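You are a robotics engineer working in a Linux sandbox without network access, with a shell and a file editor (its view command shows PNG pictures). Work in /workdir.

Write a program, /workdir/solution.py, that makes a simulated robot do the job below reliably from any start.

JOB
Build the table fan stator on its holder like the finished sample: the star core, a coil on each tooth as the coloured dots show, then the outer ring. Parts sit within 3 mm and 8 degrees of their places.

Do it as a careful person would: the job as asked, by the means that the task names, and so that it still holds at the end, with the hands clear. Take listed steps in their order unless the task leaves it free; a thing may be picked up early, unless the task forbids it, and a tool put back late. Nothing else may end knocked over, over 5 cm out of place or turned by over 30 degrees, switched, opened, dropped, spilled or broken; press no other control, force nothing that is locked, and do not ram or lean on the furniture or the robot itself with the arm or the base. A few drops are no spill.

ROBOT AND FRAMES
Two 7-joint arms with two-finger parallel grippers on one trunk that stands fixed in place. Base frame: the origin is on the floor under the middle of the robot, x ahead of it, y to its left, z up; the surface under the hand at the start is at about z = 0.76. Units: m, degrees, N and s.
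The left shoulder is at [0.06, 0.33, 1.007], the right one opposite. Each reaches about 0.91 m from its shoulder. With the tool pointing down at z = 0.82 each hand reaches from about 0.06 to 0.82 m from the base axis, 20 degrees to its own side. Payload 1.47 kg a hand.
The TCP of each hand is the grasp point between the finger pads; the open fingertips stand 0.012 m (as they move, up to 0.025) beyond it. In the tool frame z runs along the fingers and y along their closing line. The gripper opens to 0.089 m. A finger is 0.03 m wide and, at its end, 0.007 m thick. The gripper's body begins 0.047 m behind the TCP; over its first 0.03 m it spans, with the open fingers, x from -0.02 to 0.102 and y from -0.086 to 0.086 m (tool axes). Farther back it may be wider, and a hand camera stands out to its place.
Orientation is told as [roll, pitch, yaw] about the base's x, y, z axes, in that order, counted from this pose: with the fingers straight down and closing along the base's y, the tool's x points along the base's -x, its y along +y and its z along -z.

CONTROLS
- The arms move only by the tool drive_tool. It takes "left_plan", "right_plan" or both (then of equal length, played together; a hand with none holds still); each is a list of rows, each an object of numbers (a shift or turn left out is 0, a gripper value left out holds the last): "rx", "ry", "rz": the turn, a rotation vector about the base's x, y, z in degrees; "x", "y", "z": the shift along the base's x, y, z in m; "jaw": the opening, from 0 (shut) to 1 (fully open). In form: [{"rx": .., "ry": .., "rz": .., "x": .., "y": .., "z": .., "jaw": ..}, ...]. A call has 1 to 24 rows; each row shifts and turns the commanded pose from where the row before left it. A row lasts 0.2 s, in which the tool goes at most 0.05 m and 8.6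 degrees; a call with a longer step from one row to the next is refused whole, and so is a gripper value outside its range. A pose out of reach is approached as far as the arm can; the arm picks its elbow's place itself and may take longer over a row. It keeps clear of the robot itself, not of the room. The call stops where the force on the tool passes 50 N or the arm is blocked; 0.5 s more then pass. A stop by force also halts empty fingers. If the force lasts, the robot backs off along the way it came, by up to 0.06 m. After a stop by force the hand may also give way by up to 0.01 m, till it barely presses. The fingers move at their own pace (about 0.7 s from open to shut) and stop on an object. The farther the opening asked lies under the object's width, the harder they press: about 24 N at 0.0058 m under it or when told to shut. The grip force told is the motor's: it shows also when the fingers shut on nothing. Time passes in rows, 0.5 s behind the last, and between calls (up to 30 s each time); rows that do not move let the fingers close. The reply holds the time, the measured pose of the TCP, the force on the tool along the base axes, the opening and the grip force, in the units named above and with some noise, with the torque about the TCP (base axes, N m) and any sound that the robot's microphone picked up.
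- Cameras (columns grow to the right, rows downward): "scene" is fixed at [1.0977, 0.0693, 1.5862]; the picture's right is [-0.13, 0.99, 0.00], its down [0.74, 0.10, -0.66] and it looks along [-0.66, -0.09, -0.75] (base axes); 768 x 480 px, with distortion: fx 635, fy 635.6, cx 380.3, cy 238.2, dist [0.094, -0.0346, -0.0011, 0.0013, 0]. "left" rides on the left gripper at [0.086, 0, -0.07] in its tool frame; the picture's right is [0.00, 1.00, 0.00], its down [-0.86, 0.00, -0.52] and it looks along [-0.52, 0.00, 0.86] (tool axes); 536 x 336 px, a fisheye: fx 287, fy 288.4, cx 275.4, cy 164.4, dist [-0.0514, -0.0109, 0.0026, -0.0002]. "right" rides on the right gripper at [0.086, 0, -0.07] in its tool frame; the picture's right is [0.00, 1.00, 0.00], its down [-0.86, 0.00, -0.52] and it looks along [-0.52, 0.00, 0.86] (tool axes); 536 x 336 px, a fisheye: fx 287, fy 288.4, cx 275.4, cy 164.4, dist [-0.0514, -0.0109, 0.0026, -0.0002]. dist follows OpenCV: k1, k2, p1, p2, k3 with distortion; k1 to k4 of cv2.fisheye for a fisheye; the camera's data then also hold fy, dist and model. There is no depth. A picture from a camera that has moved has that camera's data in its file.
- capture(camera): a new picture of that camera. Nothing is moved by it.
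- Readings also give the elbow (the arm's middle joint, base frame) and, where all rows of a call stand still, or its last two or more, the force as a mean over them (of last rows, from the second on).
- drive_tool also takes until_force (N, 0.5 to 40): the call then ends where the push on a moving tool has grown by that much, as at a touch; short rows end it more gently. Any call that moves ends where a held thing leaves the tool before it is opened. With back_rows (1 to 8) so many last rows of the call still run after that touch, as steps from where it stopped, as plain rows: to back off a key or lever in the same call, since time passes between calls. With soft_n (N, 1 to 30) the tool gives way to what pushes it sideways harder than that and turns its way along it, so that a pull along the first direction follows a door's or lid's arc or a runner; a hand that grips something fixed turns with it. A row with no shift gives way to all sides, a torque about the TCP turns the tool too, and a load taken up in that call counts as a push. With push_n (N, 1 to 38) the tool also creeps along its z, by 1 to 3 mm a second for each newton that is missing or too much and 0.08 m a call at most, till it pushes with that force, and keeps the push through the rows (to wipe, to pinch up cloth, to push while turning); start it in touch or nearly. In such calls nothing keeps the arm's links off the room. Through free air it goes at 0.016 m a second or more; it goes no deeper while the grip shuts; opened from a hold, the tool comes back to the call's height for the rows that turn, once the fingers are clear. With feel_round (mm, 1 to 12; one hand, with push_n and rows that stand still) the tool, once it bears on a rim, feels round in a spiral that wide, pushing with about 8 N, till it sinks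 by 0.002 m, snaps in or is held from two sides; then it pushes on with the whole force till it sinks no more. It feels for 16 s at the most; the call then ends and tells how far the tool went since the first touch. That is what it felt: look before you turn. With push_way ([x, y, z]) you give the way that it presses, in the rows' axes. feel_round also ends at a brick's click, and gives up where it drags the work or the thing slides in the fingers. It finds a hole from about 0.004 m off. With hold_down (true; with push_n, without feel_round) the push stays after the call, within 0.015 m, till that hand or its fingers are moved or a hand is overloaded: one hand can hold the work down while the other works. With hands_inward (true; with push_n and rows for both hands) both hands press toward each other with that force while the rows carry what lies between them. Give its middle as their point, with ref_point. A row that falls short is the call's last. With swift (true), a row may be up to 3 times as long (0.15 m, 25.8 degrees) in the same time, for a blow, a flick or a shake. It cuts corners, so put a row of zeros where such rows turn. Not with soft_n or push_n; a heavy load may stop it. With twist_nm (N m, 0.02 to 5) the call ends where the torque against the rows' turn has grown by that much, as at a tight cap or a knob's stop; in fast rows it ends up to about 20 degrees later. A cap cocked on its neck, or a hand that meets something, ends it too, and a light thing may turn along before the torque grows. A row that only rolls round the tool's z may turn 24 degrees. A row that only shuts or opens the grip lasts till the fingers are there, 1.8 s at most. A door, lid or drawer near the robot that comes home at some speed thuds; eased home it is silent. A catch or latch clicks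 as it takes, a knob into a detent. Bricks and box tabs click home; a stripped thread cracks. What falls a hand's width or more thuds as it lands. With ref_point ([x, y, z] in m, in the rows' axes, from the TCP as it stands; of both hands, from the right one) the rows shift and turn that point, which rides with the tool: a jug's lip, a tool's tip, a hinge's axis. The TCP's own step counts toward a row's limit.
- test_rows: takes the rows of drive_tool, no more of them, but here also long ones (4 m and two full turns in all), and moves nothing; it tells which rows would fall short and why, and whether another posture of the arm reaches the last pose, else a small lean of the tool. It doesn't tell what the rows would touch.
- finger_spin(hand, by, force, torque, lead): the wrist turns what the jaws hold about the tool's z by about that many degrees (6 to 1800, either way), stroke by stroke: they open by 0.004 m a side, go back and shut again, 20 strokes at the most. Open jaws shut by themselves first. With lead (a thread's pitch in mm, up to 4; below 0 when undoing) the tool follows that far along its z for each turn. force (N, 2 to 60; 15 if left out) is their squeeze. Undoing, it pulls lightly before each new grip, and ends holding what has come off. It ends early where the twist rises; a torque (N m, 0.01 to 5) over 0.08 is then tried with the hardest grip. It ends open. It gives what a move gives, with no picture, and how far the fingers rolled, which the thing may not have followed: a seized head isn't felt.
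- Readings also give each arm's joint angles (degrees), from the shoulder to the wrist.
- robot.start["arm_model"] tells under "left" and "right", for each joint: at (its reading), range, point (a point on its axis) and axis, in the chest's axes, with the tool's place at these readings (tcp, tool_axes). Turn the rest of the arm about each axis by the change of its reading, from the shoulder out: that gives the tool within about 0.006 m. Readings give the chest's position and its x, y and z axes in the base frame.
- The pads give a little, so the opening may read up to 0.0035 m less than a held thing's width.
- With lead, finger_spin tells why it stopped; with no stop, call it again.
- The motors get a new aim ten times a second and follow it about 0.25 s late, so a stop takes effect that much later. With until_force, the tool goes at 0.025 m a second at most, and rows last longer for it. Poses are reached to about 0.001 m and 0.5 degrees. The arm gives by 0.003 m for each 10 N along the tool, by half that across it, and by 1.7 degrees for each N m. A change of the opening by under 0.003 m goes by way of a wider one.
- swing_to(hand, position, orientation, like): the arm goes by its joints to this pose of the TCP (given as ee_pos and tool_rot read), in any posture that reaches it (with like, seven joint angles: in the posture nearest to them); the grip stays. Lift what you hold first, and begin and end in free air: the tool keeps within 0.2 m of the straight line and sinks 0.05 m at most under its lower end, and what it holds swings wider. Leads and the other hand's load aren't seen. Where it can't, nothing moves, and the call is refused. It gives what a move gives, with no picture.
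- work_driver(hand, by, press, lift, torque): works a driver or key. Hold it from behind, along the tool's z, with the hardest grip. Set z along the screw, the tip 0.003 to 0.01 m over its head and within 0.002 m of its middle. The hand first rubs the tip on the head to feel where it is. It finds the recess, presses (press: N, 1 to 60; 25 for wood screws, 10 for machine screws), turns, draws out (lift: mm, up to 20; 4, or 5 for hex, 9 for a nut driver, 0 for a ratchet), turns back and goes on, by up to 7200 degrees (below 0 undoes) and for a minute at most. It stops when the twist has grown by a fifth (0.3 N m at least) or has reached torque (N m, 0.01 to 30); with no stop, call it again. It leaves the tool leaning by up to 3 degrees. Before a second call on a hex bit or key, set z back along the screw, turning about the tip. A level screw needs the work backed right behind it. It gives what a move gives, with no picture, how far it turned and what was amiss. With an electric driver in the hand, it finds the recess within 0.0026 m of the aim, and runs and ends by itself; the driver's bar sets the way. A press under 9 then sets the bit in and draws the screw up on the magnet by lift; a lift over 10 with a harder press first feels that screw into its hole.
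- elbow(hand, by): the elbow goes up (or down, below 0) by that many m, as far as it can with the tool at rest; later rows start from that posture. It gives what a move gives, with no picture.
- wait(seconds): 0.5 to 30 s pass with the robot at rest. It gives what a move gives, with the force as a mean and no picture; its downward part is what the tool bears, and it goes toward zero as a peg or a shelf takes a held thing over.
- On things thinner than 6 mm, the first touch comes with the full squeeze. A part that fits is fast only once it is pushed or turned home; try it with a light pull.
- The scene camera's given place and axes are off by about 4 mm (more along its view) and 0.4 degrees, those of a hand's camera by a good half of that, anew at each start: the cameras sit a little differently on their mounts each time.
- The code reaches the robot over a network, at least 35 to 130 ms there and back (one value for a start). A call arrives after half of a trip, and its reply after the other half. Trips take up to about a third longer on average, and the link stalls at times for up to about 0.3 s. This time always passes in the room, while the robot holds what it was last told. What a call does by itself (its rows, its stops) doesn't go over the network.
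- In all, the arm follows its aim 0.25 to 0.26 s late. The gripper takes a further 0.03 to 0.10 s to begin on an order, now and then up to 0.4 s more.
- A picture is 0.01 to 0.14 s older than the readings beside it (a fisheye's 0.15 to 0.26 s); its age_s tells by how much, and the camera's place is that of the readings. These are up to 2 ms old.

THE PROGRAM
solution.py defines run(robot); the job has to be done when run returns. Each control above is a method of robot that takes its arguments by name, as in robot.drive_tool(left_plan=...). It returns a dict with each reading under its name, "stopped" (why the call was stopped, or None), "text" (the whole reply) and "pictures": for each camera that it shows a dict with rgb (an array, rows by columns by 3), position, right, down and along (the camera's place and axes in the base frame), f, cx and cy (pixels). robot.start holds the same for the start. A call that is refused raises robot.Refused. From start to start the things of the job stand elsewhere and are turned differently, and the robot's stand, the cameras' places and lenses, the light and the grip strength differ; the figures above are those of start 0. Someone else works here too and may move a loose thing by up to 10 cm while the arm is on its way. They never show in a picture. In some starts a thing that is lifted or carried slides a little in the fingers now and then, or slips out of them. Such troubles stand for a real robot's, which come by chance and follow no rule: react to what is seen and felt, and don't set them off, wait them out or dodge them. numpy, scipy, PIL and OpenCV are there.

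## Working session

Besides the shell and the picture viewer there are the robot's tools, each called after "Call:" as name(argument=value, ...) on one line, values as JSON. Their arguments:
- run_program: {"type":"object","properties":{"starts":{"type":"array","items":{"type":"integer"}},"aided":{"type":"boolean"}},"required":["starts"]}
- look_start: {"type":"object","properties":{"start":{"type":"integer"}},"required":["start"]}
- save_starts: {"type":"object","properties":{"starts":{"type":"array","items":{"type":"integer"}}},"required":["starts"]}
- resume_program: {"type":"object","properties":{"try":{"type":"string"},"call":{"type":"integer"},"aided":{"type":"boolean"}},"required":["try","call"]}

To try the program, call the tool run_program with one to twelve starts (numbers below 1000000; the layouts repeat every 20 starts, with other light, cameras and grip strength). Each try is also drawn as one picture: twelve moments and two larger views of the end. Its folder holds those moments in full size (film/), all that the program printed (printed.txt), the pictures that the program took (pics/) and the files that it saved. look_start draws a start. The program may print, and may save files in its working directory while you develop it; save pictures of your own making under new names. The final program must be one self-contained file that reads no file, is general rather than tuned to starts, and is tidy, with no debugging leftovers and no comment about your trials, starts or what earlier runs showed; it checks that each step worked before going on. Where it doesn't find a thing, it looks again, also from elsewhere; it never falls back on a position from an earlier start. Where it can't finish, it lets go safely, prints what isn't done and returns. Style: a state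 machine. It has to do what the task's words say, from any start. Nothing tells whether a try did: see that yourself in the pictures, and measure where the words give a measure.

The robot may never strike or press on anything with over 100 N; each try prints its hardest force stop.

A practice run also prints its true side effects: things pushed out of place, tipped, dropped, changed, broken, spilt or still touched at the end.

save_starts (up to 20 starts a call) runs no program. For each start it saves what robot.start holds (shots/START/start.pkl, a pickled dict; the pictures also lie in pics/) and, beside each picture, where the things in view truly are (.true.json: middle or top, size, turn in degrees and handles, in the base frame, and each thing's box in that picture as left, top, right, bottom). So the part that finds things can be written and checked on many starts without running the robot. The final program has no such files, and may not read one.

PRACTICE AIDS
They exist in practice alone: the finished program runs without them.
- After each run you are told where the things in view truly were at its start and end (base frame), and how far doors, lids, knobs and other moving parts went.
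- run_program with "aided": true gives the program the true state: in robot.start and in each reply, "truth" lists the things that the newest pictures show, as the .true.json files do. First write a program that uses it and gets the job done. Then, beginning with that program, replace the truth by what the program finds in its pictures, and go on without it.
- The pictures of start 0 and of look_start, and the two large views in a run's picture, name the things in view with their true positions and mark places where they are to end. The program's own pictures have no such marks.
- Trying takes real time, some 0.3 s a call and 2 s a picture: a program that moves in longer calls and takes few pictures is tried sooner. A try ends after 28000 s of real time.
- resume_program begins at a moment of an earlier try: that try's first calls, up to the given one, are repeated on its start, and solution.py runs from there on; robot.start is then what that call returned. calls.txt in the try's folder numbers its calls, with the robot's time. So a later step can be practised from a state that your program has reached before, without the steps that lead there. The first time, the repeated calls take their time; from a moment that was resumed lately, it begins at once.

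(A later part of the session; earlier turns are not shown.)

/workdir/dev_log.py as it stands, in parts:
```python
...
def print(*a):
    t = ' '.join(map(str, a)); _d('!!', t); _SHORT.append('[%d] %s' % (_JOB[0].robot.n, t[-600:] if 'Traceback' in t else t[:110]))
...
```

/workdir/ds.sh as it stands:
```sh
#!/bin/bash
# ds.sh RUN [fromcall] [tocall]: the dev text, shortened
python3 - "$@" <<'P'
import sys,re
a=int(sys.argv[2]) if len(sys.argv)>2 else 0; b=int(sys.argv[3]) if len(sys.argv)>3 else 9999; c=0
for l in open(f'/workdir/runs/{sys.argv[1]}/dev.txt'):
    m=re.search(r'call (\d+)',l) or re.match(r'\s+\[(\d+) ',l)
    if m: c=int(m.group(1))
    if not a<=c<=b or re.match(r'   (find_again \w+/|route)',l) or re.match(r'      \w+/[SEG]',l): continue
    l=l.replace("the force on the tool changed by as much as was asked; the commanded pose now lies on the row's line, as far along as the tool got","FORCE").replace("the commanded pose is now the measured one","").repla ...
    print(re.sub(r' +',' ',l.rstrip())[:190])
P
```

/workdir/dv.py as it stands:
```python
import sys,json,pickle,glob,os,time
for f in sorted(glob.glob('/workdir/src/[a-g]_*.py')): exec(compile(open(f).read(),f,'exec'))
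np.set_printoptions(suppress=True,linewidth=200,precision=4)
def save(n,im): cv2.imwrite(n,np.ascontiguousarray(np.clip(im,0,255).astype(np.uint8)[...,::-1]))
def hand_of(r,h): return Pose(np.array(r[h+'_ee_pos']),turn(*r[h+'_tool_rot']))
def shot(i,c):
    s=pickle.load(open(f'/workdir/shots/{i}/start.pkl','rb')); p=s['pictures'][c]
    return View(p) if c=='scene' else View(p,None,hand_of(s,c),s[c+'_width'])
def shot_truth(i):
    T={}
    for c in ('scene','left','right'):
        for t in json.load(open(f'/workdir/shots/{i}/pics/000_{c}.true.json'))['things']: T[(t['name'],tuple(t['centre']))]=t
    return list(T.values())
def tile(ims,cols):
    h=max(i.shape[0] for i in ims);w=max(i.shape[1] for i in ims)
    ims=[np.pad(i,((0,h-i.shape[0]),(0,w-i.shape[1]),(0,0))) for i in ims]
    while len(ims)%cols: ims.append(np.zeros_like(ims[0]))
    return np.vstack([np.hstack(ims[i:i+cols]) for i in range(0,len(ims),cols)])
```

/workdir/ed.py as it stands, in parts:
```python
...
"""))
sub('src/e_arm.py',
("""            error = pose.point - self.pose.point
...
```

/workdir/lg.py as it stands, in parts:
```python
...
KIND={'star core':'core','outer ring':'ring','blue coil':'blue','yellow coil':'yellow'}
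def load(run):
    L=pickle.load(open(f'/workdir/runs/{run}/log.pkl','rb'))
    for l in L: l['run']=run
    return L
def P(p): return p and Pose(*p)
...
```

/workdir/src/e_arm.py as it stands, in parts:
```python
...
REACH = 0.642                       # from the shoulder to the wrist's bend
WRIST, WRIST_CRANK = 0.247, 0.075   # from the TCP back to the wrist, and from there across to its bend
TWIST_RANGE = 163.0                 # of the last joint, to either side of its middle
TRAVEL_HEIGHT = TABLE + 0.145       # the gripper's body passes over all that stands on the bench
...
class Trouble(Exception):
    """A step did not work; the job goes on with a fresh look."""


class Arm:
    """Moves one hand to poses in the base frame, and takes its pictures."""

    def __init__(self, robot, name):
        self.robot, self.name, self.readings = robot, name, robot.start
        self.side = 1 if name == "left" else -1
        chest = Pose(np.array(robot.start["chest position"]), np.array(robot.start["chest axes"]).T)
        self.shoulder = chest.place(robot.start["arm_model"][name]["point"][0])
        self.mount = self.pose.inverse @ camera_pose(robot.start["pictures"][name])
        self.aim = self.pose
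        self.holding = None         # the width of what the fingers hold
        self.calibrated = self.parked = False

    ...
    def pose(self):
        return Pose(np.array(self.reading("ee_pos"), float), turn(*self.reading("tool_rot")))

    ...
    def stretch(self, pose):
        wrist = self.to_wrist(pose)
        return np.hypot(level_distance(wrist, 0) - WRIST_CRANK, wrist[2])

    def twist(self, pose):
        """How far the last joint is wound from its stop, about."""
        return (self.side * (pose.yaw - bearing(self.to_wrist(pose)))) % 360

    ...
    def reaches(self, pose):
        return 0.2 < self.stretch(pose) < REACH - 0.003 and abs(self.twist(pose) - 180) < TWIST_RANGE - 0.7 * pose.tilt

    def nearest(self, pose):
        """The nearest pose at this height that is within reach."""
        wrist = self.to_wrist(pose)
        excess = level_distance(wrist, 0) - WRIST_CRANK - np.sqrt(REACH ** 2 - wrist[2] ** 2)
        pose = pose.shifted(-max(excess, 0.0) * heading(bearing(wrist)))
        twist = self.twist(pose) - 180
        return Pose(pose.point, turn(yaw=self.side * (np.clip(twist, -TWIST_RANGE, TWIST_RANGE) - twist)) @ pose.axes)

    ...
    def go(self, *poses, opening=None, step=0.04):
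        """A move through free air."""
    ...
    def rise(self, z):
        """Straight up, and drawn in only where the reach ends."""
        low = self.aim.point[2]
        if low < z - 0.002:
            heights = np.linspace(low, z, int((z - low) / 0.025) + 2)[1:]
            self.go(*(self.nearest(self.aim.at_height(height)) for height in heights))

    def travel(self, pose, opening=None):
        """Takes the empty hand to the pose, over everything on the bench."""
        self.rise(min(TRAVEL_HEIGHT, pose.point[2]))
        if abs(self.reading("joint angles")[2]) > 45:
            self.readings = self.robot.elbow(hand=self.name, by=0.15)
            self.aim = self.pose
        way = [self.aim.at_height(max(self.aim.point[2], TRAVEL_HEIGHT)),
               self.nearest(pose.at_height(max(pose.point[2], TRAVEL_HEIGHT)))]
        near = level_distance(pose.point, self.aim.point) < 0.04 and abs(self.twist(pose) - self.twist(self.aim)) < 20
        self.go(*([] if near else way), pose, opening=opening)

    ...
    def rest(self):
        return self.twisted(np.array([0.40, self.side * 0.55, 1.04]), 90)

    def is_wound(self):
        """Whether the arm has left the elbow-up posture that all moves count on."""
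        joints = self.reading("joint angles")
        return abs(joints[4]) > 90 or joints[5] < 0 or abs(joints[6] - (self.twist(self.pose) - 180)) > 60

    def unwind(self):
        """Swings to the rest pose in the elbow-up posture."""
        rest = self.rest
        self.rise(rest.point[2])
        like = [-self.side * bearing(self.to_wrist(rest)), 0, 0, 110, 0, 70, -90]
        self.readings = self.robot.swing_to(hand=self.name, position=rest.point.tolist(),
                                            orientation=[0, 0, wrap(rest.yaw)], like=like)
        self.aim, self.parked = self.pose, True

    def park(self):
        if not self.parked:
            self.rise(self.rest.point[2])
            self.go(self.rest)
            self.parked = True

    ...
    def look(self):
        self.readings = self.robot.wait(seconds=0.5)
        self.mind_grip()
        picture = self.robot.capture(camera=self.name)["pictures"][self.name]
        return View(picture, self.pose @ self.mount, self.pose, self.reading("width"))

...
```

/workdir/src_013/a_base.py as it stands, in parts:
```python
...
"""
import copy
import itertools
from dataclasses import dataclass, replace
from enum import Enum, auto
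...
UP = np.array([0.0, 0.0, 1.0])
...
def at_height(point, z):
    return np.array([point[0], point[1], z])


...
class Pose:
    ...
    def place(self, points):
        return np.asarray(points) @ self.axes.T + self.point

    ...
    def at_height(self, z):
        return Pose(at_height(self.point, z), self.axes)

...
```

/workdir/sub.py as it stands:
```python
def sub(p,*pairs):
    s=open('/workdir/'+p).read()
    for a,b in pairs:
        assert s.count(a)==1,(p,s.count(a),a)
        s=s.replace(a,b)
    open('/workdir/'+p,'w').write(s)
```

```bash
cd /workdir && ./ds.sh 016_start21 | grep -v "fit_coil\|fit_outline" | cut -c1-170 | head -120
```

```text
-- ready_arms call 0 t=0
-- find_holder call 3 t=6
-- calibrate call 3 t=6
 holder [0.59 0.0001 0.77 ] -0.02 sample None can [ 0.74 -0.2519 0.805 ]
-- calibrate call 21 t=38
 holder [0.59 0.0003 0.77 ] 0.25 sample [0.622 0.3243 0.803 ] can [ 0.74 -0.2519 0.805 ]
-- move call 40 t=75 left core/S [ -4.6 180.5 10. ] yaw 33 tilt 0 <err [-0.6 -0.2 0. ] yaw 0, tt 0> tooth None cost 0.6 grasp [ 0. 34. -22.] gyaw 0 pick tilt 0 cpu 0.1
!! carry: DROP core off
-- recover call 57 t=101
-- examine call 58 t=102 core/G [-1.9 61.3 78.7] yaw -180 tilt 0 <err [ 2.2 -119.4 68.7] yaw 12, tt 0>
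 examine_outline core/S [-2.6 18.8 33.2] yaw -1 tilt 15 <err [0.4 0. 0.2] yaw 1, tt 15> share 0.85
-- move call 70 t=121 left core/E [-2.6 18.8 33.2] yaw -1 tilt 15 <err [0.4 0. 0.2] yaw 1, tt 15> tooth None cost 1.6 grasp [ 0. -34. -22.] gyaw 0 pick tilt 15 cpu 0.2
-- lower_on call 83 t=140
-- examine call 93 t=149 core/G [ 1.2 -0.4 29.5] yaw -180 tilt 0 <err [ 1.2 -0.1 -34.5] yaw -0, tt 0>
 examine_outline core/S [ 0.5 -0.7 26.6] yaw 0 tilt 0 <err [-0.5 -0.4 0.6] yaw 0, tt 0> share 0.79
-- move call 106 t=168 left blue/S [-105.6 39.6 16.3] yaw -6 tilt 0 <err [ 0.4 -0.1 0.3] yaw 2, tt 0> tooth 4 cost 0.2 grasp [-11. 0. -29.] gyaw 0 pick tilt 0 cpu 0.5
 [123 drive_tool 194.5s land_coil] stopped in row 8 (left hand): FORCE [] [1.6, 0.2, -0.8]
-- move call 130 t=202 left blue/S [-130.5 122.4 16.3] yaw -249 tilt 0 <err [-0.4 -0.3 0.3] yaw 4, tt 0> tooth 2 cost 0.5 grasp [-11. 0. -29.] gyaw 0 pick tilt 0 cpu 0.5
!! carry: DROP coil pitch
-- recover call 146 t=221
-- examine call 147 t=221 blue/G [-128.9 115. 58.8] yaw -252 tilt 38 <err [ 1.2 -7.7 42.8] yaw 1, tt 0>
 examine_coil blue/S [-132.3 119.8 7.7] yaw -68 tilt 90 <err [-0.2 0.1 -0.3] yaw -5, tt 90> share 0.78
-- move call 159 t=240 left blue/E [-132.3 119.8 7.7] yaw -68 tilt 90 <err [-0.2 0.1 -0.3] yaw -5, tt 90> tooth None cost 3.9 grasp [ -2. 0. -29.] gyaw 0 pick tilt 22 cpu
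-- stand_coil call 171 t=256
 [173 drive_tool 259.1s stand_coil] stopped in row 8 (left hand): FORCE [] [0.4, 0.5, -0.6]
-- examine call 175 t=261 blue/G [-100.4 173.6 17.4] yaw -135 tilt 10 <err [31.6 53.9 9.4] yaw -72, tt 90>
 examine_coil blue/S [-102.8 171.5 15.3] yaw 45 tilt 2 <err [ 0.3 -0.2 -0.7] yaw 0, tt 0> share 0.45
-- move call 188 t=281 left blue/S [-115.3 -15.5 16.3] yaw -263 tilt 0 <err [ 0.7 -0.2 0.3] yaw 2, tt 0> tooth 2 cost 0.5 grasp [-11. 0. -29.] gyaw 0 pick tilt 0 cpu 0.4
 [205 drive_tool 305.1s land_coil] stopped in row 8 (left hand): FORCE [] [-0.8, 0.4, 2.0]
-- move call 212 t=313 right blue/S [-129. -122. 16.3] yaw 59 tilt 0 <err [0. 0.3 0.3] yaw -1, tt 0> tooth 6 cost 0.8 grasp [-11. 0. -29.] gyaw 0 pick tilt 0 cpu 0.4
 [231 drive_tool 341.6s land_coil] stopped in row 8 (right hand): FORCE [] [-0.3, 0.0, -0.3]
-- move call 240 t=351 right yellow/S [ -74.8 -310.1 16.3] yaw -243 tilt 0 <err [0.3 0.2 0.3] yaw -1, tt 0> tooth 7 cost 1.0 grasp [-11. 0. -29.] gyaw 0 pick tilt 0 cpu 0
!! carry: DROP coil roll
-- recover call 256 t=370
-- examine call 257 t=371 yellow/G [ -68.9 -306.9 53.3] yaw -64 tilt 38 <err [ 6.2 3.4 37.3] yaw -2, tt 0>
 [258 elbow 373.0s examine] None ['right hand out of reach, approached as far as the arm can: row 1'] [0.2, -0.9, -0.1]
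 [262 elbow 376.8s examine] None ['right hand out of reach, approached as far as the arm can: row 1'] [-0.2, 0.3, 0.0]
 [266 elbow 382.2s examine] None ['right hand out of reach, approached as far as the arm can: row 1'] [0.5, -0.5, -0.4]
 [270 elbow 387.6s examine] None ['right hand out of reach, approached as far as the arm can: row 1'] [-0.3, -0.7, -0.8]
 examine_coil yellow/S [ -86.5 -318.9 11.5] yaw 71 tilt 90 <err [-0.4 0.4 0.5] yaw -48, tt 90> share 0.58
-- move call 273 t=392 right yellow/E [ -86.5 -318.9 11.5] yaw 71 tilt 90 <err [-0.4 0.4 0.5] yaw -48, tt 90> tooth None cost 2.8 grasp [ 0. 0. -25.] gyaw 90 pick tilt 22
 [274 elbow 394.6s approach] None ['right hand out of reach, approached as far as the arm can: row 1'] [0.7, 0.6, -0.5]
 [278 elbow 398.2s approach] None ['right hand out of reach, approached as far as the arm can: row 1'] [0.1, 0.4, -0.6]
-- stand_coil call 288 t=411
 [290 drive_tool 414.3s stand_coil] stopped in row 8 (right hand): FORCE [] [-0.9, 0.0, 0.0]
-- examine call 292 t=416 yellow/G [-100.4 -199. 17.9] yaw -135 tilt 10 <err [-14.3 120.3 6.9] yaw -74, tt 90>
 [294 elbow 418.5s examine] None ['right hand out of reach, approached as far as the arm can: row 1'] [0.8, -0.8, -1.4]
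 [298 elbow 424.4s examine] None ['right hand out of reach, approached as far as the arm can: row 1'] [-1.5, 0.3, -0.7]
 examine_coil yellow/S [-101.8 -197.5 15.8] yaw 46 tilt 1 <err [ 0.3 -0.2 -0.2] yaw 1, tt 0> share 0.54
-- move call 307 t=438 right yellow/E [-101.8 -197.5 15.8] yaw 46 tilt 1 <err [ 0.3 -0.2 -0.2] yaw 1, tt 0> tooth 5 cost 0.5 grasp [-11. 0. -29.] gyaw 0 pick tilt 1 cpu 0
 measure_grip SLID
 [325 drive_tool 462.4s land_coil] stopped in row 5 (right hand): FORCE [] [0.7, -0.2, 0.1]
-- examine call 327 t=465 yellow/G [-50.7 -49.3 29.6] yaw -135 tilt 0 <err [ -6.6 -2. -39.4] yaw 0, tt 2>
 [332 elbow 472.9s examine] None ['right hand out of reach, approached as far as the arm can: row 1'] [0.3, 0.2, -0.1]
 examine_coil yellow/S [-51.2 -50.9 26.7] yaw -135 tilt 1 <err [-0.1 0.4 0.7] yaw 0, tt 0> share 0.64
-- move call 341 t=486 right yellow/S [-86.6 -55. 16.3] yaw -213 tilt 0 <err [2.5 2.3 0.3] yaw 1, tt 0> tooth 5 cost 0.4 grasp [-11. 0. -29.] gyaw 0 pick tilt 0 cpu 0.2
 [356 drive_tool 506.6s land_coil] stopped in row 5 (right hand): FORCE [] [0.1, -0.5, 0.7]
!! land coil: the coil touched down higher than the plate should be
-- recover call 356 t=507
-- examine call 359 t=510 yellow/G [-44.2 -45.7 59.6] yaw -135 tilt 0 <err [ -0.2 -0.4 -10.4] yaw 0, tt 0>
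 examine_coil yellow/S [-88.9 -67.2 6.8] yaw 28 tilt 90 <err [ 0.1 0.1 -1.2] yaw 80, tt 90> share 0.80
-- move call 371 t=529 left yellow/E [-88.9 -67.2 6.8] yaw 28 tilt 90 <err [ 0.1 0.1 -1.2] yaw 80, tt 90> tooth None cost 3.2 grasp [ 6. 0. -29.] gyaw -180 pick tilt 58 c
-- stand_coil call 388 t=558
 [390 drive_tool 561.7s stand_coil] stopped in row 8 (left hand): FORCE [] [0.3, -0.7, 0.3]
-- examine call 392 t=564 yellow/G [-101.1 -77.1 17.4] yaw 90 tilt 9 <err [-12. -9.8 9.4] yaw -38, tt 90>
 [394 elbow 566.2s examine] None ['left hand out of reach, approached as far as the arm can: row 1'] [-0.2, 0.3, 0.6]
 [398 elbow 570.0s examine] None ['left hand out of reach, approached as far as the arm can: row 1'] [-0.5, 0.2, -0.5]
 [402 elbow 575.6s examine] None ['left hand out of reach, approached as far as the arm can: row 1'] [0.1, 0.1, 0.3]
 [406 elbow 581.2s examine] None ['left hand out of reach, approached as far as the arm can: row 1'] [0.7, 0.6, 1.5]
 examine_coil yellow/S [-100.8 -72.7 15.9] yaw -90 tilt 1 <err [ 0.2 0.6 -0.1] yaw -0, tt 0> share 0.55
-- move call 409 t=586 left yellow/E [-51.2 -50.9 26.7] yaw -135 tilt 1 <err [ 0.9 -11.6 0.7] yaw 21, tt 0> tooth 5 cost 0.0 grasp [-11. 0. -29.] gyaw 0 pick tilt 1 cpu 0
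 [410 elbow 587.9s approach] None ['left hand out of reach, approached as far as the arm can: row 1'] [0.1, -0.3, -0.6]
 find_again None
-- examine call 415 t=598 yellow/G [-55. -39.2 16.3] yaw 22 tilt 0 <err [-2.9 0.1 -9.7] yaw -2, tt 0>
 [416 elbow 599.3s examine] None ['left hand out of reach, approached as far as the arm can: row 1'] [0.8, 1.4, 0.5]
 [420 elbow 604.3s examine] None ['left hand out of reach, approached as far as the arm can: row 1'] [-0.5, -0.7, 0.5]
 [424 elbow 609.9s examine] None ['left hand out of reach, approached as far as the arm can: row 1'] [-0.2, -0.2, 0.4]
 [428 elbow 615.5s examine] None ['left hand out of reach, approached as far as the arm can: row 1'] [0.7, -0.4, -0.8]
 examine_coil yellow/S [-52.2 -38.6 26.1] yaw 24 tilt 1 <err [-0.1 0.7 0.1] yaw 0, tt 0> share 0.65
-- move call 431 t=620 left yellow/E [-52.2 -38.6 26.1] yaw 24 tilt 1 <err [-0.1 0.7 0.1] yaw 0, tt 0> tooth 5 cost 0.1 grasp [-11. 0. -29.] gyaw 0 pick tilt 1 cpu 0.2
 [432 elbow 622.4s approach] None ['left hand out of reach, approached as far as the arm can: row 1'] [1.1, 0.1, -1.0]
 [437 elbow 631.5s approach] None ['left hand out of reach, approached as far as the arm can: row 1'] [0.1, 0.6, -1.1]
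 [451 drive_tool 647.8s land_coil] stopped in row 8 (left hand): FORCE [] [-1.0, -0.9, 0.9]
-- move call 459 t=656 left yellow/E [-100.8 -72.7 15.9] yaw -90 tilt 1 <err [ 0.2 0.6 -0.1] yaw -0, tt 0> tooth 1 cost 0.9 grasp [-11. 0. -29.] gyaw 0 pick tilt 1 cpu 0.
 [461 elbow 658.3s approach] None ['left hand out of reach, approached as far as the arm can: row 1'] [0.4, 1.2, 0.1]
 [465 elbow 665.0s approach] None ['left hand out of reach, approached as far as the arm can: row 1'] [-0.2, 0.7, -0.5]
-- move call 486 t=691 left blue/E [-102.8 171.5 15.3] yaw 45 tilt 2 <err [ 0.3 -0.2 -0.7] yaw 0, tt 0> tooth 0 cost 2.0 grasp [-11. 0. -29.] gyaw 0 pick tilt 2 cpu 0.1
 [488 elbow 693.0s approach] None ['left hand out of reach, approached as far as the arm can: row 1'] [0.6, 0.5, -0.6]
 [492 elbow 697.8s approach] None ['left hand out of reach, approached as far as the arm can: row 1'] [-0.4, 0.2, -0.8]
 [502 drive_tool 711.5s grasp] None ['left hand out of reach, approached as far as the arm can: row 3 (row 3: the arm is stretched; short by 0.001 m and 6.0 degrees)'] [-
!! carry: the left arm fell short
-- recover call 502 t=712
 [503 drive_tool 714.4s recover] stopped in row 11 (left hand): FORCE [] [0.2, -0.5, 1.2]
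-- examine call 506 t=718 blue/G [62.5 7.2 29.1] yaw 0 tilt 14 <err [ 63.6 -36.5 3.1] yaw -90, tt 0>
 [507 elbow 719.1s examine] None ['left hand out of reach, approached as far as the arm can: row 1'] [-0.5, 0.1, -0.8]
 [511 elbow 722.5s examine] None ['left hand out of reach, approached as far as the arm can: row 1'] [-0.2, -0.3, 0.1]
 [515 elbow 728.3s examine] None ['left hand out of reach, approached as far as the arm can: row 1'] [-0.1, 0.7, -0.2]
 [519 elbow 734.0s examine] None ['left hand out of reach, approached as far as the arm can: row 1'] [-0.7, -0.2, -0.4]
 examine_coil blue/S [99.5 13.3 11.9] yaw -18 tilt 78 <err [ 0.5 -0.4 -1.1] yaw -33, tt 102> share 0.71
-- move call 522 t=738 right blue/E [99.5 13.3 11.9] yaw -18 tilt 78 <err [ 0.5 -0.4 -1.1] yaw -33, tt 102> tooth None cost 12.3 grasp [ -1. 0. -29.] gyaw 0 pick tilt 22 
 [525 elbow 747.9s approach] None ['right hand out of reach, approached as far as the arm can: row 1'] [0.1, 0.1, 0.3]
!! carry: the part slipped out of the fingers
-- recover call 538 t=769
 [539 drive_tool 769.7s recover] stopped in row 1 (right hand): the held thing left the tool; ['stopped in row 1 (right hand): the held thing left the tool; '] [0.4, 1.2,
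!! recover: the right arm was stopped: stopped in row 1 (right hand): the held thing left the tool;
-- recover call 539 t=770
-- examine call 541 t=772 blue/G [-54.3 80.2 28.5] yaw -225 tilt 0 <err [-53.3 36.5 2.5] yaw 45, tt 0>
 [542 elbow 773.5s examine] None ['right hand out of reach, approached as far as the arm can: row 1'] [0.4, 0.0, 0.5]
 examine_coil blue/S [-88.9 98.2 15.9] yaw -31 tilt 1 <err [ 0.1 0.5 -0.1] yaw 0, tt 180> share 0.41
-- move call 554 t=792 right blue/E [-88.9 98.2 15.9] yaw -31 tilt 1 <err [ 0.1 0.5 -0.1] yaw 0, tt 180> tooth 0 cost 1.9 grasp [-11. 0. -29.] gyaw 0 pick tilt 1 cpu 0.1
 [571 drive_tool 813.9s land_coil] stopped in row 8 (right hand): FORCE [] [0.8, 1.0, -1.0]
-- move call 578 t=821 right yellow/S [ 77.2 -90. 16.3] yaw -191 tilt 0 <err [0.2 1.3 0.3] yaw 3, tt 0> tooth 3 cost 2.7 grasp [-11. 0. -29.] gyaw 0 pick tilt 0 cpu 0.1
 [597 drive_tool 848.6s land_coil] stopped in row 6 (right hand): FORCE [] [-0.5, -0.3, -1.1]
-- examine call 605 t=857 yellow/S [ 1.9 -290. 16.3] yaw 67 tilt 0 <err [-0. 0.3 0.3] yaw 1, tt 0>
 examine_coil yellow/S [ 1.7 -290. 16. ] yaw -114 tilt 1 <err [-0.3 0.3 0. ] yaw 0, tt 0> share 0.58
-- move call 618 t=877 right yellow/E [ 1.7 -290. 16. ] yaw -114 tilt 1 <err [-0.3 0.3 0. ] yaw 0, tt 0> tooth None cost 0.8 grasp [ 0. 0. -25.] gyaw -90 pick tilt 22 cpu
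-- stand_coil call 629 t=890
 [631 drive_tool 893.7s stand_coil] stopped in row 8 (right hand): FORCE [] [0.2, 0.7, -0.9]
-- examine call 633 t=896 yellow/G [-100.3 -199.7 15.9] yaw -135 tilt 0 <err [-102.2 90.6 -0.1] yaw -21, tt 0>
 examine_coil yellow/S [-100. -199.6 15.9] yaw 45 tilt 1 <err [-0. -0.3 -0.1] yaw 0, tt 0> share 0.55
```

```bash
cd /workdir && ./ds.sh 016_start24 | grep -v "fit_coil\|fit_outline" | cut -c1-170 | tail -42 | head -30; grep -n "fell\|short" runs/016_start24/dev.txt | head -5 | cut -c1-400
```

```text
 [308 drive_tool 459.8s recover] None ['left hand out of reach, approached as far as the arm can: row 1 (row 1: the arm would meet the other arm; short by 0.02 m and 0.0 
!! recover: the left arm fell short
-- recover call 308 t=460
 [309 drive_tool 460.6s recover] None ['left hand out of reach, approached as far as the arm can: row 1 (row 1: the arm would meet the other arm; short by 0.019 m and 0.0
!! recover: the left arm fell short
-- recover call 309 t=461
 [310 drive_tool 461.4s recover] None ['left hand out of reach, approached as far as the arm can: row 1 (row 1: the arm would meet the other arm; short by 0.019 m and 0.0
!! recover: the left arm fell short
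-- recover call 310 t=461
 [311 drive_tool 462.2s recover] None ['left hand out of reach, approached as far as the arm can: row 1 (row 1: the arm would meet the other arm; short by 0.021 m and 0.0
!! recover: the left arm fell short
-- recover call 311 t=462
 [312 drive_tool 462.9s recover] None ['left hand out of reach, approached as far as the arm can: row 1 (row 1: the arm would meet the other arm; short by 0.02 m and 0.0 
!! recover: the left arm fell short
-- recover call 312 t=463
 [313 drive_tool 463.7s recover] None ['left hand out of reach, approached as far as the arm can: row 1 (row 1: the arm would meet the other arm; short by 0.02 m and 0.0 
!! recover: the left arm fell short
-- recover call 313 t=464
 [314 drive_tool 464.5s recover] None ['left hand out of reach, approached as far as the arm can: row 1 (row 1: the arm would meet the other arm; short by 0.019 m and 0.0
!! recover: the left arm fell short
-- recover call 314 t=464
 [315 drive_tool 465.3s recover] None ['left hand out of reach, approached as far as the arm can: row 1 (row 1: the arm would meet the other arm; short by 0.019 m and 0.0
!! recover: the left arm fell short
-- recover call 315 t=465
 [316 drive_tool 466.0s recover] None ['left hand out of reach, approached as far as the arm can: row 1 (row 1: the arm would meet the other arm; short by 0.02 m and 0.0 
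!! recover: the left arm fell short
-- recover call 316 t=466
 [317 drive_tool 466.8s recover] None ['left hand out of reach, approached as far as the arm can: row 1 (row 1: the arm would meet the other arm; short by 0.019 m and 0.0
!! recover: the left arm fell short
-- recover call 317 t=467
99:      [299 drive_tool 451.6s ready_arms] None ['left hand out of reach, approached as far as the arm can: row 2 (row 2: the arm would meet the other arm; short by 0.023 m and 0.0 degrees)'] [0.1, 0.8, 1.5]
100:!! ready arms: the left arm fell short
102:      [300 drive_tool 452.4s recover] None ['left hand out of reach, approached as far as the arm can: row 1 (row 1: the arm would meet the other arm; short by 0.019 m and 0.0 degrees)'] [-0.2, -0.4, -0.2]
103:!! recover: the left arm fell short
105:      [301 drive_tool 453.2s recover] None ['left hand out of reach, approached as far as the arm can: row 1 (row 1: the arm would meet the other arm; short by 0.018 m and 0.0 degrees)'] [0.4, 1.4, 0.4]
```

```bash
cd /workdir && ./ds.sh 016_start24 240 300 | grep -v "fit_coil\|fit_outline" | cut -c1-200; sed -n '225,245p' runs/016_start24/trace.txt | cut -c1-200; grep -c "elbow.*out of reach" runs/01[56]*/dev.txt; grep -c " elbow " runs/01[56]*/trace.txt
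```

```text
-- move call 243 t=361 right blue/S [ -87.5 -134.5 16.3] yaw -236 tilt 0 <err [ 0.4 -0.3 0.3] yaw 1, tt 0> tooth 6 cost 0.7 grasp [-11. 0. -29.] gyaw 0 pick tilt 0 cpu 0.3
 [246 elbow 368.3s approach] None ['right hand out of reach, approached as far as the arm can: row 1'] [0.1, -0.1, -0.7]
!! carry: DROP coil roll
-- recover call 262 t=389
-- ready_arms call 263 t=390
-- examine call 266 t=396 blue/G [ -81.9 -129.9 54. ] yaw -57 tilt 38 <err [ 6. 4.3 38. ] yaw 0, tt 0>
 [276 elbow 411.7s examine] None ['right hand out of reach, approached as far as the arm can: row 1'] [-0.3, 0.6, 0.8]
 examine_coil blue/S [ -98.1 -141.4 10.9] yaw -237 tilt 88 <err [-0.1 -0.2 -0.1] yaw -0, tt 90> share 0.43
-- move call 279 t=416 left blue/E [ -98.1 -141.4 10.9] yaw -237 tilt 88 <err [-0.1 -0.2 -0.1] yaw -0, tt 90> tooth None cost 2.9 grasp [ 0. 0. -25.] gyaw -90 pick tilt 22 cpu 0.5
 [285 elbow 431.4s approach] None ['left hand out of reach, approached as far as the arm can: row 1'] [-0.9, -0.1, 0.7]
-- stand_coil call 294 t=445
 [296 drive_tool 448.5s stand_coil] stopped in row 8 (left hand): FORCE [] [0.3, -0.6, 0.7]
-- ready_arms call 298 t=451
 [299 drive_tool 451.6s ready_arms] None ['left hand out of reach, approached as far as the arm can: row 2 (row 2: the arm would meet the other arm; short by 0.023 m and 0.0 degrees)'] [0.1,
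!! ready arms: the left arm fell short
-- recover call 299 t=452
 [300 drive_tool 452.4s recover] None ['left hand out of reach, approached as far as the arm can: row 1 (row 1: the arm would meet the other arm; short by 0.019 m and 0.0 degrees)'] [-0.2, -
!! recover: the left arm fell short
-- recover call 300 t=452
277 examine r drive n=14 d=[ 9.5  9.6 -0.6] jaw=1.0 -> [ -80.7 -120.4  145.4] [0.2, -0.1, 85.1] w 0.0887 F [-0.3, -0.2, -0.4] 
278 examine r wait n=0 d=[0 0 0] jaw=[] -> [ -80.6 -120.4  145.6] [0.2, -0.1, 85.2] w 0.0887 F [-0.3, -0.5, 0.1] 
280 approach r drive n=6 d=[  0.    0.  134.9] jaw=None -> [ -80.6 -120.6  280.6] [0.1, -0.2, 85.1] w 0.0887 F [-0.2, -0.5, -0.5] 
281 approach r drive n=20 d=[  40.9 -480.    -0.2] jaw=None -> [ -40.8 -600.2  279.8] [-0.1, 0.1, -122.6] w 0.0887 F [-0.4, 0.5, -0.5] 
282 approach l drive n=20 d=[ -49.7 -635.3 -175.9] jaw=0.3149814887120952 -> [ -88.7 -136.6  106.5] [0.2, -21.8, 33.1] w 0.0275 F [0.2, 0.3, 0.2] 
283 approach l wait n=0 d=[0 0 0] jaw=[] -> [ -88.3 -135.9  106.7] [0.2, -21.8, 33.1] w 0.0275 F [-0.2, 0.8, 0.7] 
285 approach l elbow n=0 d=[0 0 0] jaw=[] -> [ -87.9 -135.9  106.3] [0.2, -21.8, 33.1] w 0.0275 F [-0.9, -0.1, 0.7] 
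286 approach l drive n=2 d=[-18.1 -10.6 -42.2] jaw=0.3149814887120952 -> [-107.  -146.9   62.4] [0.2, -21.9, 33.2] w 0.0275 F [-0.4, -0.5, -0.4] 
287 approach l wait n=0 d=[0 0 0] jaw=[] -> [-107.1 -146.9   62.3] [0.2, -21.8, 33.1] w 0.0275 F [0.6, 1.0, -0.1] 
289 grasp l drive n=1 d=[0.3 0.1 0. ] jaw=None -> [-107.1 -146.8   62.2] [0.1, -22.2, 32.8] w 0.0275 F [-0.1, 0.0, 0.9] 
290 grasp l drive n=8 d=[  0.3   0.1 -29.1] jaw=None -> [-107.2 -146.5   33.8] [-0.3, -22.1, 33.0] w 0.0275 F [0.3, -1.6, 0.1] 
291 grasp l drive n=1 d=[ 0.9 -0.   0.2] jaw=None -> [-105.7 -146.5   33.8] [-0.3, -22.1, 33.0] w 0.0275 F [-0.5, 0.1, -0.2] 
292 grasp l drive n=1 d=[0 0 0] jaw=0.0 -> [-105.7 -146.5   33.8] [-0.3, -22.1, 33.0] w 0.0161 F [-0.6, -0.2, 0.5] 
293 carry l drive n=2 d=[ 0.  0. 16.] jaw=None -> [-106.1 -147.    49.6] [-0.3, -22.0, 33.1] w 0.0161 F [0.1, 0.6, -0.7] 
294 carry l drive n=21 d=[-15.3  -3.4  -2. ] jaw=None -> [-121.9 -150.5   48.6] [0.0, 58.0, -179.8] w 0.0161 F [0.2, 0.2, -0.3] 
295 stand_coil l drive n=3 d=[ 0.  0. -9.] jaw=None -> [-121.7 -150.3   39. ] [0.0, 57.9, -179.9] w 0.0161 F [-0.3, 0.7, -0.6] 
296 stand_coil l drive n=8 d=[  0.   0. -11.] jaw=None -> [-121.2 -150.    30.8] [0.0, 58.0, -179.9] w 0.0161 F [0.3, -0.6, 0.7] stopped in row 8 (left hand): the force on the too
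297 stand_coil l drive n=1 d=[0 0 0] jaw=0.23172103487064116 -> [-121.2 -149.9   30.7] [0.0, 58.0, -179.9] w 0.0206 F [0.0, -0.4, 0.7] 
298 stand_coil l drive n=3 d=[ 0.  0. 50.] jaw=None -> [-120.5 -149.8   81.5] [0.0, 57.9, -179.9] w 0.0206 F [0.2, 0.2, 1.0] 
299 ready_arms l drive n=8 d=[  0.   0. 199.] jaw=None -> [-120.8 -150.   107.9] [0.0, 57.9, -179.9] w 0.0206 F [0.1, 0.8, 1.5] 
300 recover l drive n=2 d=[ 0.   0.  37.1] jaw=None -> [-120.8 -150.   107.8] [0.0, 58.0, -179.9] w 0.0206 F [-0.2, -0.4, -0.2] 
runs/015_start15/dev.txt:6
runs/015_start17/dev.txt:0
runs/015_start34/dev.txt:0
runs/015_start6/dev.txt:2
runs/016_start21/dev.txt:53
runs/016_start24/dev.txt:4
runs/016_start31/dev.txt:36
runs/016_start33/dev.txt:10
runs/016_start21/trace.txt:54
runs/016_start24/trace.txt:4
runs/016_start31/trace.txt:38
runs/016_start33/trace.txt:11
```

```bash
cd /workdir && python3 - <<'E'
from lg import *
for run in ('016_start21','015_start6'):
    L=load(run)
    print(run)
    for l in L[::3]:
        print(l['call'],l['tag'],l['arm'][0],np.round(l['joints']).astype(int),round(l['twist']), np.round(P(l['hand']).point,2), round(P(l['hand']).tilt))
E
```

```text
016_start21
6 calibrate r [   8   32   25   86  -14   66 -131] 40 [ 0.6  -0.05  0.91] 0
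16 calibrate r [ 43  46 -14  70  11  64 131] 317 [0.61 0.04 0.85] 0
28 calibrate l [ 17  30  15  98  -9  53 -41] 133 [0.57 0.04 0.85] 0
40 calibrate l [   9   -1    7  106    0   75 -155] 25 [0.51 0.2  1.04] 0
61 examine l [ 36  28 -10  89   6  63 132] 316 [0.59 0.05 0.91] 0
70 examine l [   2   32   32   89  -18   64 -125] 44 [0.6  0.06 0.91] 0
86 lower_on l [32 41  3 78 -2 61 36] 215 [ 0.59 -0.04  0.85] 0
103 examine l [ 19  33  16  83  -9  65 -40] 134 [0.59 0.01 0.91] 0
112 approach l [ 23  17  13 119  -5  45  31] 207 [0.47 0.04 0.83] 0
134 approach l [ 11   0  14 134   0  47 -44] 136 [0.45 0.15 0.87] 0
153 examine l [ 11   1  16 127   0  53 -46] 134 [0.46 0.13 0.91] 0
162 approach l [ 12  -1  14 142  35  27 108] 312 [0.46 0.11 0.87] 22
182 examine l [ 22   0  -1 127   0  52  46] 226 [0.48 0.17 0.91] 0
191 approach l [ 36  15   2 114  -1  51 -45] 134 [0.47 0.02 0.88] 0
212 push_coil l [ 26  30   2  94  -2  57 -61] 118 [0.59 0.05 0.87] 0
229 land_coil r [  5  32  26  95 -16  57 -54] 116 [ 0.59 -0.07  0.86] 0
247 approach r [ -20   10   22  129   -5   42 -112] 64 [ 0.52 -0.32  0.84] 0
269 examine r [-114   -3  118  126    3   53   44] 226 [ 0.51 -0.3   0.9 ] 0
281 approach r [-87  10  84 151  11   9 136] 325 [ 0.5  -0.32  0.82] 22
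304 examine r [-24  -1  40 129   1  52 -46] 134 [ 0.48 -0.21  0.9 ] 0
313 approach r [-20   7  36 134  -6  40 -25] 151 [ 0.48 -0.2   0.83] 1
335 examine r [ 28  18   2 104  -1  58 -46] 134 [ 0.54 -0.06  0.9 ] 0
344 approach r [ 46  13 -11 116   3  50  66] 248 [ 0.48 -0.04  0.88] 0
362 examine r [  16   23   16   98   -8   60 -131] 44 [ 0.56 -0.05  0.9 ] 0
371 examine r [ 48  23 -20  98   9  60 129] 315 [ 0.55 -0.04  0.91] 0
397 examine l [-114  -31  152   89   16   64  126] 316 [ 0.49 -0.09  0.91] 0
409 examine l [-114  -31  151   89   16   64 -146] 44 [ 0.5  -0.08  0.9 ] 0
423 examine l [-116  -31  148   90   18   64   35] 226 [ 0.53 -0.04  0.91] 0
436 approach l [-96 -44 120  90  40  70  41] 245 [ 0.51 -0.05  0.88] 1
459 push_coil l [-118  -38  146   86   23   62   69] 262 [ 0.55 -0.04  0.87] 0
477 land_coil l [-135  -44  151   76   22   65 -121] 71 [0.64 0.05 0.86] 0
495 approach l [-122  -11  140  131   11   39 -124] 64 [0.49 0.18 0.84] 2
518 examine l [-128  -51  137   62   33   78   31] 226 [0.64 0.   0.91] 0
531 approach r [  26   48   11   74  -34   49 -108] 54 [0.68 0.02 0.83] 22
551 examine r [ 30  34  13  82  -8  66 -41] 134 [0.54 0.07 0.9 ] 0
560 approach r [ 24  39  24  87 -17  58 -96] 74 [0.51 0.09 0.83] 1
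583 approach r [28 36 -6 83  4 62 32] 214 [ 0.64 -0.08  0.87] 0
605 push_coil r [ 44  34 -10  87   6  60  78] 261 [0.55 0.04 0.87] 0
615 examine r [ 11  14  -8 109   2  56 -47] 134 [ 0.59 -0.3   0.91] 0
624 approach r [  11   14   -5  132  -31   18 -123] 34 [ 0.58 -0.29  0.83] 22
643 examine r [ 23  -1  -5 129   0  52  46] 226 [ 0.48 -0.19  0.91] 0
652 approach r [ 22   6  -6 134   2  41 -31] 150 [ 0.48 -0.21  0.84] 1
672 examine r [ 41  26 -17  93   9  62  40] 225 [ 0.58 -0.06  0.91] 0
682 approach r [  18   39   11   79   -5   63 -103] 74 [ 0.63 -0.04  0.87] 2
702 examine r [ 24  36   2  76  -1  67 -45] 134 [ 0.64 -0.06  0.91] 0
712 approach r [  14   42   14   72   -9   67 -108] 67 [ 0.66 -0.07  0.89] 1
733 examine r [  14   41   17   70  -12   70 -129] 45 [ 0.65 -0.05  0.91] 0
742 examine r [ 44  43 -28  70  20  72 126] 316 [ 0.64 -0.04  0.91] 0
759 land_coil r [  16   41   14   77  -10   63 -104] 70 [ 0.64 -0.05  0.86] 0
777 check_coils r [ 27  32   6  84  -3  65 -44] 134 [ 0.59 -0.01  0.9 ] 0
792 nudge_coil r [33 52 -7 59  6 70 26] 209 [0.66 0.   0.85] 0
808 approach r [ 24  25  -5 110   3  46 -35] 147 [ 0.57 -0.15  0.82] 0
829 examine r [ 41  29 -17  90   9  63  40] 226 [ 0.59 -0.06  0.91] 0
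838 check_coils r [ 43  32 -13  83   8  65  41] 226 [0.58 0.   0.91] 0
847 examine r [  23   47   16   61  -12   74 -130] 45 [0.63 0.03 0.91] 0
856 examine r [ 49  49 -30  60  23  76 125] 315 [0.62 0.04 0.9 ] 0
865 examine r [ 34  37   2  75  -1  68 -45] 134 [0.59 0.03 0.91] 0
874 examine r [ 34  30   2  86  -1  64 -45] 134 [0.56 0.02 0.91] 0
883 examine r [ 58  30 -30  90  16  64 126] 316 [0.55 0.01 0.91] 0
892 examine r [  24   28   12   90   -6   63 -132] 44 [ 0.56 -0.    0.91] 0
901 examine r [ 37  42  -4  67   3  71 -47] 134 [0.6  0.05 0.9 ] 0
913 search l [-106    2  123  106   -2   75 -154] 25 [0.52 0.2  1.04] 0
925 examine l [-118  -35  137   88   26   66   30] 226 [0.58 0.04 0.91] 0
937 examine l [-122  -28  151   94   15   62   36] 225 [ 0.54 -0.    0.9 ] 0
949 examine l [-136  -28  163   90    9   63 -141] 44 [0.57 0.03 0.91] 0
961 examine l [-114  -35  135   89   27   67  120] 316 [0.57 0.02 0.91] 0
973 examine l [-132  -38  151   79   18   68  -56] 134 [0.62 0.04 0.9 ] 0
986 examine r [  32   41    3   69   -2   70 -135] 44 [0.6  0.04 0.91] 0
995 examine r [ 61  48 -43  67  32  76 120] 315 [0.59 0.05 0.91] 0
1004 examine r [ 47  31 -14  86   8  64 -50] 135 [0.55 0.03 0.91] 0
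1017 examine l [-134  -43  150   70   22   72 -147] 44 [0.64 0.03 0.9 ] 0
1029 examine l [-125  -47  136   71   32   75  120] 315 [0.63 0.02 0.91] 0
1040 examine r [ 32  38   4  73  -3  69 -44] 134 [0.59 0.05 0.91] 0
1049 examine r [ 58  35 -27  83  17  66 126] 316 [0.55 0.05 0.91] 0
1058 examine r [  24   33   17   84  -10   65 -130] 44 [0.56 0.04 0.91] 0
015_start6
6 calibrate r [  18   47   29   64  -22   74 -129] 41 [0.61 0.05 0.91] 0
16 calibrate r [ 46  63 -13  40  12  77 133] 317 [0.6  0.14 0.85] 0
28 calibrate l [ 11  22  11 110  -6  49 -44] 133 [0.56 0.14 0.85] 0
40 calibrate l [   8   -4   -5  110    0   75 -155] 25 [0.51 0.3  1.04] 0
54 lower_on l [  24   34    0   90    0   56 -110] 70 [0.61 0.08 0.85] 0
73 examine l [ 45  24 -24  98  11  60  38] 226 [0.58 0.1  0.9 ] 0
82 approach l [ 61  20 -26 116  12  46  78] 266 [0.47 0.02 0.84] 0
104 approach l [ 44   4 -16 128   1  48 -35] 146 [0.46 0.12 0.88] 0
123 push_coil l [ 41  19 -21 112   9  51 -30] 156 [0.55 0.14 0.86] 0
139 land_coil l [ 36  24 -22 106  11  52 -82] 106 [0.59 0.17 0.86] 0
154 examine l [ 54  23 -41 104  17  59  34] 226 [0.58 0.17 0.91] 0
165 approach l [  1  24  16 108  -9  50 -68] 106 [0.59 0.18 0.84] 0
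188 approach l [  7  -3   6 137   0  46  96] 276 [0.46 0.23 0.88] 0
211 examine l [ 20  13   7 111  -2  56 137] 316 [0.52 0.09 0.9 ] 0
220 examine l [  -3   15   31  111   -9   56 -129] 44 [0.53 0.1  0.91] 0
235 land_coil l [ 10  16  18 116  -7  48  32] 207 [0.52 0.1  0.86] 0
249 approach l [ 24  44  29  82 -23  61 -30] 137 [ 0.51 -0.12  0.84] 0
270 approach l [-17   1  10 132   0  47  92] 272 [0.49 0.38 0.88] 0
289 push_coil l [  8  33  24  92 -15  59 127] 298 [0.59 0.05 0.87] 0
306 land_coil l [  12   41   13   77  -10   63 -154] 21 [0.66 0.1  0.86] 0
322 approach r [   6   20   13  121  -40   26 -112] 39 [ 0.6  -0.16  0.83] 22
344 examine r [   6   18   15  105   -5   58 -132] 44 [ 0.57 -0.15  0.91] 0
353 examine r [ 33  18 -13 105   5  58 132] 316 [ 0.57 -0.14  0.91] 0
368 land_coil r [ 26  55  15  53 -13  73 -97] 78 [0.64 0.05 0.86] 0
385 check_coils l [ 24  22  -2  99   1  59 -46] 134 [0.59 0.11 0.9 ] 0
394 approach l [ 54  40 -19  79  14  63 125] 313 [ 0.55 -0.08  0.86] 0
404 examine l [39 42 -4 66  3 71 44] 226 [ 0.59 -0.06  0.91] 0
413 approach l [ 28  34  13  89  -8  58 -46] 130 [ 0.55 -0.04  0.86] 0
433 examine l [   7   26   19   94   -9   62 -130] 44 [0.6  0.1  0.91] 0
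442 examine l [ 42  26 -21  94  11  62 129] 316 [0.59 0.09 0.91] 0
```

```bash
cd /workdir && cp -r src src_016 && python3 - <<'E'
from sub import sub
sub('src/a_base.py',("import copy\nimport itertools\n","import contextlib\nimport copy\nimport itertools\n"))
sub('src/e_arm.py',
("TWIST_RANGE = 163.0 ","TRUNK_ROOM = 0.21                   # a wrist stays this far ahead, clear of the trunk and the other arm\nTWIST_RANGE = 163.0 "),
('''    """A step did not work; the job goes on with a fresh look."""
''','''    """A step did not work; the job goes on with a fresh look."""


class Cramp(Trouble):
    """An arm did not get to its aim from the posture that it is in."""
'''),
("self.calibrated = self.parked = False","self.calibrated = self.parked = self.cramped = False"),
('''        return 0.2 < self.stretch(pose) < REACH - 0.003 and abs(self.twist(pose) - 180) < TWIST_RANGE - 0.7 * pose.tilt
''','''        return (0.2 < self.stretch(pose) < REACH - 0.003 and pose.place(WRIST * UP)[0] > TRUNK_ROOM
                and abs(self.twist(pose) - 180) < TWIST_RANGE - 0.7 * pose.tilt)
'''),
('''            self.aim = self.pose
            raise Trouble(f"the {self.name} arm fell short")
''','''            self.aim, self.cramped = self.pose, True
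            raise Cramp(f"the {self.name} arm fell short")
'''),
('''        """Straight up, and drawn in only where the reach ends."""
''','''        """Straight up as far as the arm can, and drawn in only where the reach ends."""
'''),
('''            self.go(*(self.nearest(self.aim.at_height(height)) for height in heights))
''','''            with contextlib.suppress(Cramp):
                self.go(*(self.nearest(self.aim.at_height(height)) for height in heights))
'''),
('''        self.rise(min(TRAVEL_HEIGHT, pose.point[2]))
        if abs(''','''        self.rise(min(TRAVEL_HEIGHT, pose.point[2]))
        if self.cramped:
            raise Cramp(f"the {self.name} arm cannot rise")
        if abs('''),
('''        return abs(joints[4]) > 90 or joints[5] < 0 or abs(joints[6] - (self.twist(self.pose) - 180)) > 60
''','''        return (self.cramped or max(abs(joints[2]), abs(joints[4])) > 90 or joints[5] < 0
                or abs(joints[6] - (self.twist(self.pose) - 180)) > 60)
'''),
("        self.aim, self.parked = self.pose, True\n","        self.aim, self.parked, self.cramped = self.pose, True, False\n"),
('''            self.rise(self.rest.point[2])
            self.go(self.rest)
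''','''            self.rise(self.rest.point[2])
            self.travel(self.rest)
'''),
)
E
sed -n '/def travel/,/def rest/p' src/e_arm.py; python3 - <<'E'
import glob,sys
sys.path.insert(0,'/workdir')
from lg import *
# things that moved without being handled
for f in sorted(glob.glob('/workdir/runs/01[3-6]_*/log.pkl')):
    run=f.split('/')[-2]
    L=load(run); last={}
    for l in L:
        for t in l.get('truth') or []:
            k=t.get('id',t['name'])
            if 'centre' not in t: continue
            c=np.array(t['centre'])
            if k in last and np.linalg.norm(c-last[k][0])>0.004 and abs(c[2]-last[k][0][2])<0.001 and c[2]<0.778 and 'coil' not in k:
                print(run,l['call'],l['tag'],k,last[k],c)
            last[k]=(c,l['call'])
print(L[5]['truth'][:3])
E
```

```text
    def travel(self, pose, opening=None):
        """Takes the empty hand to the pose, over everything on the bench."""
        self.rise(min(TRAVEL_HEIGHT, pose.point[2]))
        if self.cramped:
            raise Cramp(f"the {self.name} arm cannot rise")
        if abs(self.reading("joint angles")[2]) > 45:
            self.readings = self.robot.elbow(hand=self.name, by=0.15)
            self.aim = self.pose
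        way = [self.aim.at_height(max(self.aim.point[2], TRAVEL_HEIGHT)),
               self.nearest(pose.at_height(max(pose.point[2], TRAVEL_HEIGHT)))]
        near = level_distance(pose.point, self.aim.point) < 0.04 and abs(self.twist(pose) - self.twist(self.aim)) < 20
        self.go(*([] if near else way), pose, opening=opening)

    @property
    def rest(self):
[{'name': 'star core', 'centre': [0.499, 0.183, 0.77], 'size': [0.104, 0.104, 0.02], 'yaw': 85.0, 'tilt': 0, 'foot_top_z': [0.76, 0.78]}, {'name': 'blue coil', 'centre': [0.328, 0.005, 0.776], 'size': [0.016, 0.023, 0.033], 'yaw': 38.0, 'tilt': 0, 'foot_top_z': [0.76, 0.793]}, {'name': 'blue coil', 'centre': [0.413, 0.179, 0.776], 'size': [0.016, 0.023, 0.033], 'yaw': 162.0, 'tilt': 0, 'foot_top_z': [0.76, 0.793]}]
```

```bash
cd /workdir && python3 - <<'E'
import glob,sys
sys.path.insert(0,'/workdir')
from lg import *
for f in sorted(glob.glob('/workdir/runs/01[2-6]_*/log.pkl')):
    run=f.split('/')[-2]; n=int(run.split('start')[1])%20
    try: L=load(run)
    except Exception as e: print(run,'x'); continue
    T0=[t for t in shot_truth(n)]; seen=[]
    for l in L:
        for t in l.get('truth') or []:
            if 'centre' not in t or t['foot_top_z'][0]>0.7615: continue
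            c=np.array(t['centre'])
            if min([np.linalg.norm(c-np.array(u['centre'])) for u in T0+seen if u['name']==t['name']],default=1)>0.004:
                seen.append(t); print(run,l['call'],l['tag'],t['name'],c,t['tilt'])
E
ls runs/012_start1 runs/016_start21; grep -il "moved\|someone" runs/*/*.txt | head
```

```text
012_start1 5 calibrate oil can [ 0.755 -0.29   0.853] 0
012_start1 5 calibrate plastic tub [0.85  0.09  0.803] 0
012_start1 5 calibrate rewound fan bottom cover [ 0.9   -0.15   0.778] 0
012_start1 5 calibrate parts tray [0.8   0.3   0.772] 0
012_start14 5 calibrate oil can [ 0.805 -0.39   0.853] 0
012_start14 5 calibrate plastic tub [ 0.9   -0.01   0.803] 0
012_start14 5 calibrate rewound fan bottom cover [ 0.95  -0.25   0.778] 0
012_start14 5 calibrate parts tray [0.85  0.2   0.772] 0
runs/012_start1:
calls.txt
film
film.png
log.pkl
pics
printed.txt
solution.py

runs/016_start21:
calls.txt
dev.txt
film
film.png
log.pkl
pics
printed.txt
solution.py
trace.txtTraceback (most recent call last):
  File "<stdin>", line 11, in <module>
KeyError: 'foot_top_z'
```

```bash
cd /workdir && python3 - <<'E'
import glob,sys
sys.path.insert(0,'/workdir')
from lg import *
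for f in sorted(glob.glob('/workdir/runs/01[2-6]_*/log.pkl')):
    run=f.split('/')[-2]; n=int(run.split('start')[1])%20
    try: L=load(run)
    except Exception as e: print(run,'x'); continue
    T0=[t for t in shot_truth(n)]; seen=[]
    for l in L:
        for t in l.get('truth') or []:
            if t['name'] not in KIND or t['foot_top_z'][0]>0.7615: continue
            c=np.array(t['centre'])
            if min([np.linalg.norm(c-np.array(u['centre'])) for u in T0+seen if u['name']==t['name']],default=1)>0.004:
                seen.append(t); print(run,l['call'],l['tag'],t['name'],c,t['tilt'])
E
```

```text
012_start2 265 recover outer ring [ 0.589 -0.117  0.77 ] 0
012_start5 45 approach star core [0.609 0.092 0.77 ] 0
013_start6 58 examine star core [0.615 0.221 0.775] 6
013_start6 329 examine yellow coil [ 0.54  -0.148  0.776] 0
013_start7 268 examine blue coil [ 0.4   -0.015  0.776] 0
013_start7 353 examine yellow coil [ 0.39  -0.275  0.776] 0
013_start8 266 examine yellow coil [ 0.44  -0.226  0.776] 0
015_start15 297 examine yellow coil [0.515 0.    0.776] 0
015_start17 224 examine blue coil [0.442 0.238 0.776] 0
015_start17 351 examine yellow coil [ 0.39  -0.174  0.776] 0
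015_start6 344 examine yellow coil [ 0.56  -0.15   0.776] 0
016_start21 150 examine blue coil [0.458 0.12  0.768] 90
016_start21 179 examine blue coil [0.487 0.172 0.776] 0
016_start21 261 examine yellow coil [ 0.504 -0.319  0.771] 90
016_start21 297 examine yellow coil [ 0.488 -0.197  0.776] 0
016_start21 362 examine yellow coil [ 0.501 -0.067  0.768] 90
016_start21 397 examine yellow coil [ 0.489 -0.073  0.776] 0
016_start21 510 examine blue coil [0.689 0.014 0.773] 102
016_start21 545 examine blue coil [0.501 0.098 0.776] 180
016_start21 823 examine outer ring [ 0.595 -0.019  0.804] 25
016_start24 149 examine yellow coil [0.322 0.032 0.768] 90
016_start24 181 examine yellow coil [0.361 0.226 0.776] 0
016_start24 269 examine blue coil [ 0.342 -0.091  0.771] 90
016_start31 147 examine yellow coil [ 0.355 -0.117  0.768] 90
016_start31 179 examine yellow coil [ 0.389 -0.123  0.776] 0
016_start31 211 examine yellow coil [ 0.392 -0.117  0.776] 0
016_start31 342 examine yellow coil [0.397 0.061 0.771] 90
016_start31 377 examine yellow coil [0.39  0.023 0.776] 180
016_start31 464 examine blue coil [ 0.63  -0.083  0.768] 90
016_start33 177 examine yellow coil [0.495 0.092 0.771] 90
016_start33 208 examine yellow coil [0.515 0.101 0.776] 0
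016_start33 328 examine yellow coil [0.489 0.093 0.768] 90
016_start33 361 examine yellow coil [0.413 0.126 0.776] 180
016_start33 447 examine blue coil [ 0.527 -0.054  0.768] 90
016_start33 610 examine blue coil [ 0.413 -0.15   0.776] 0
```

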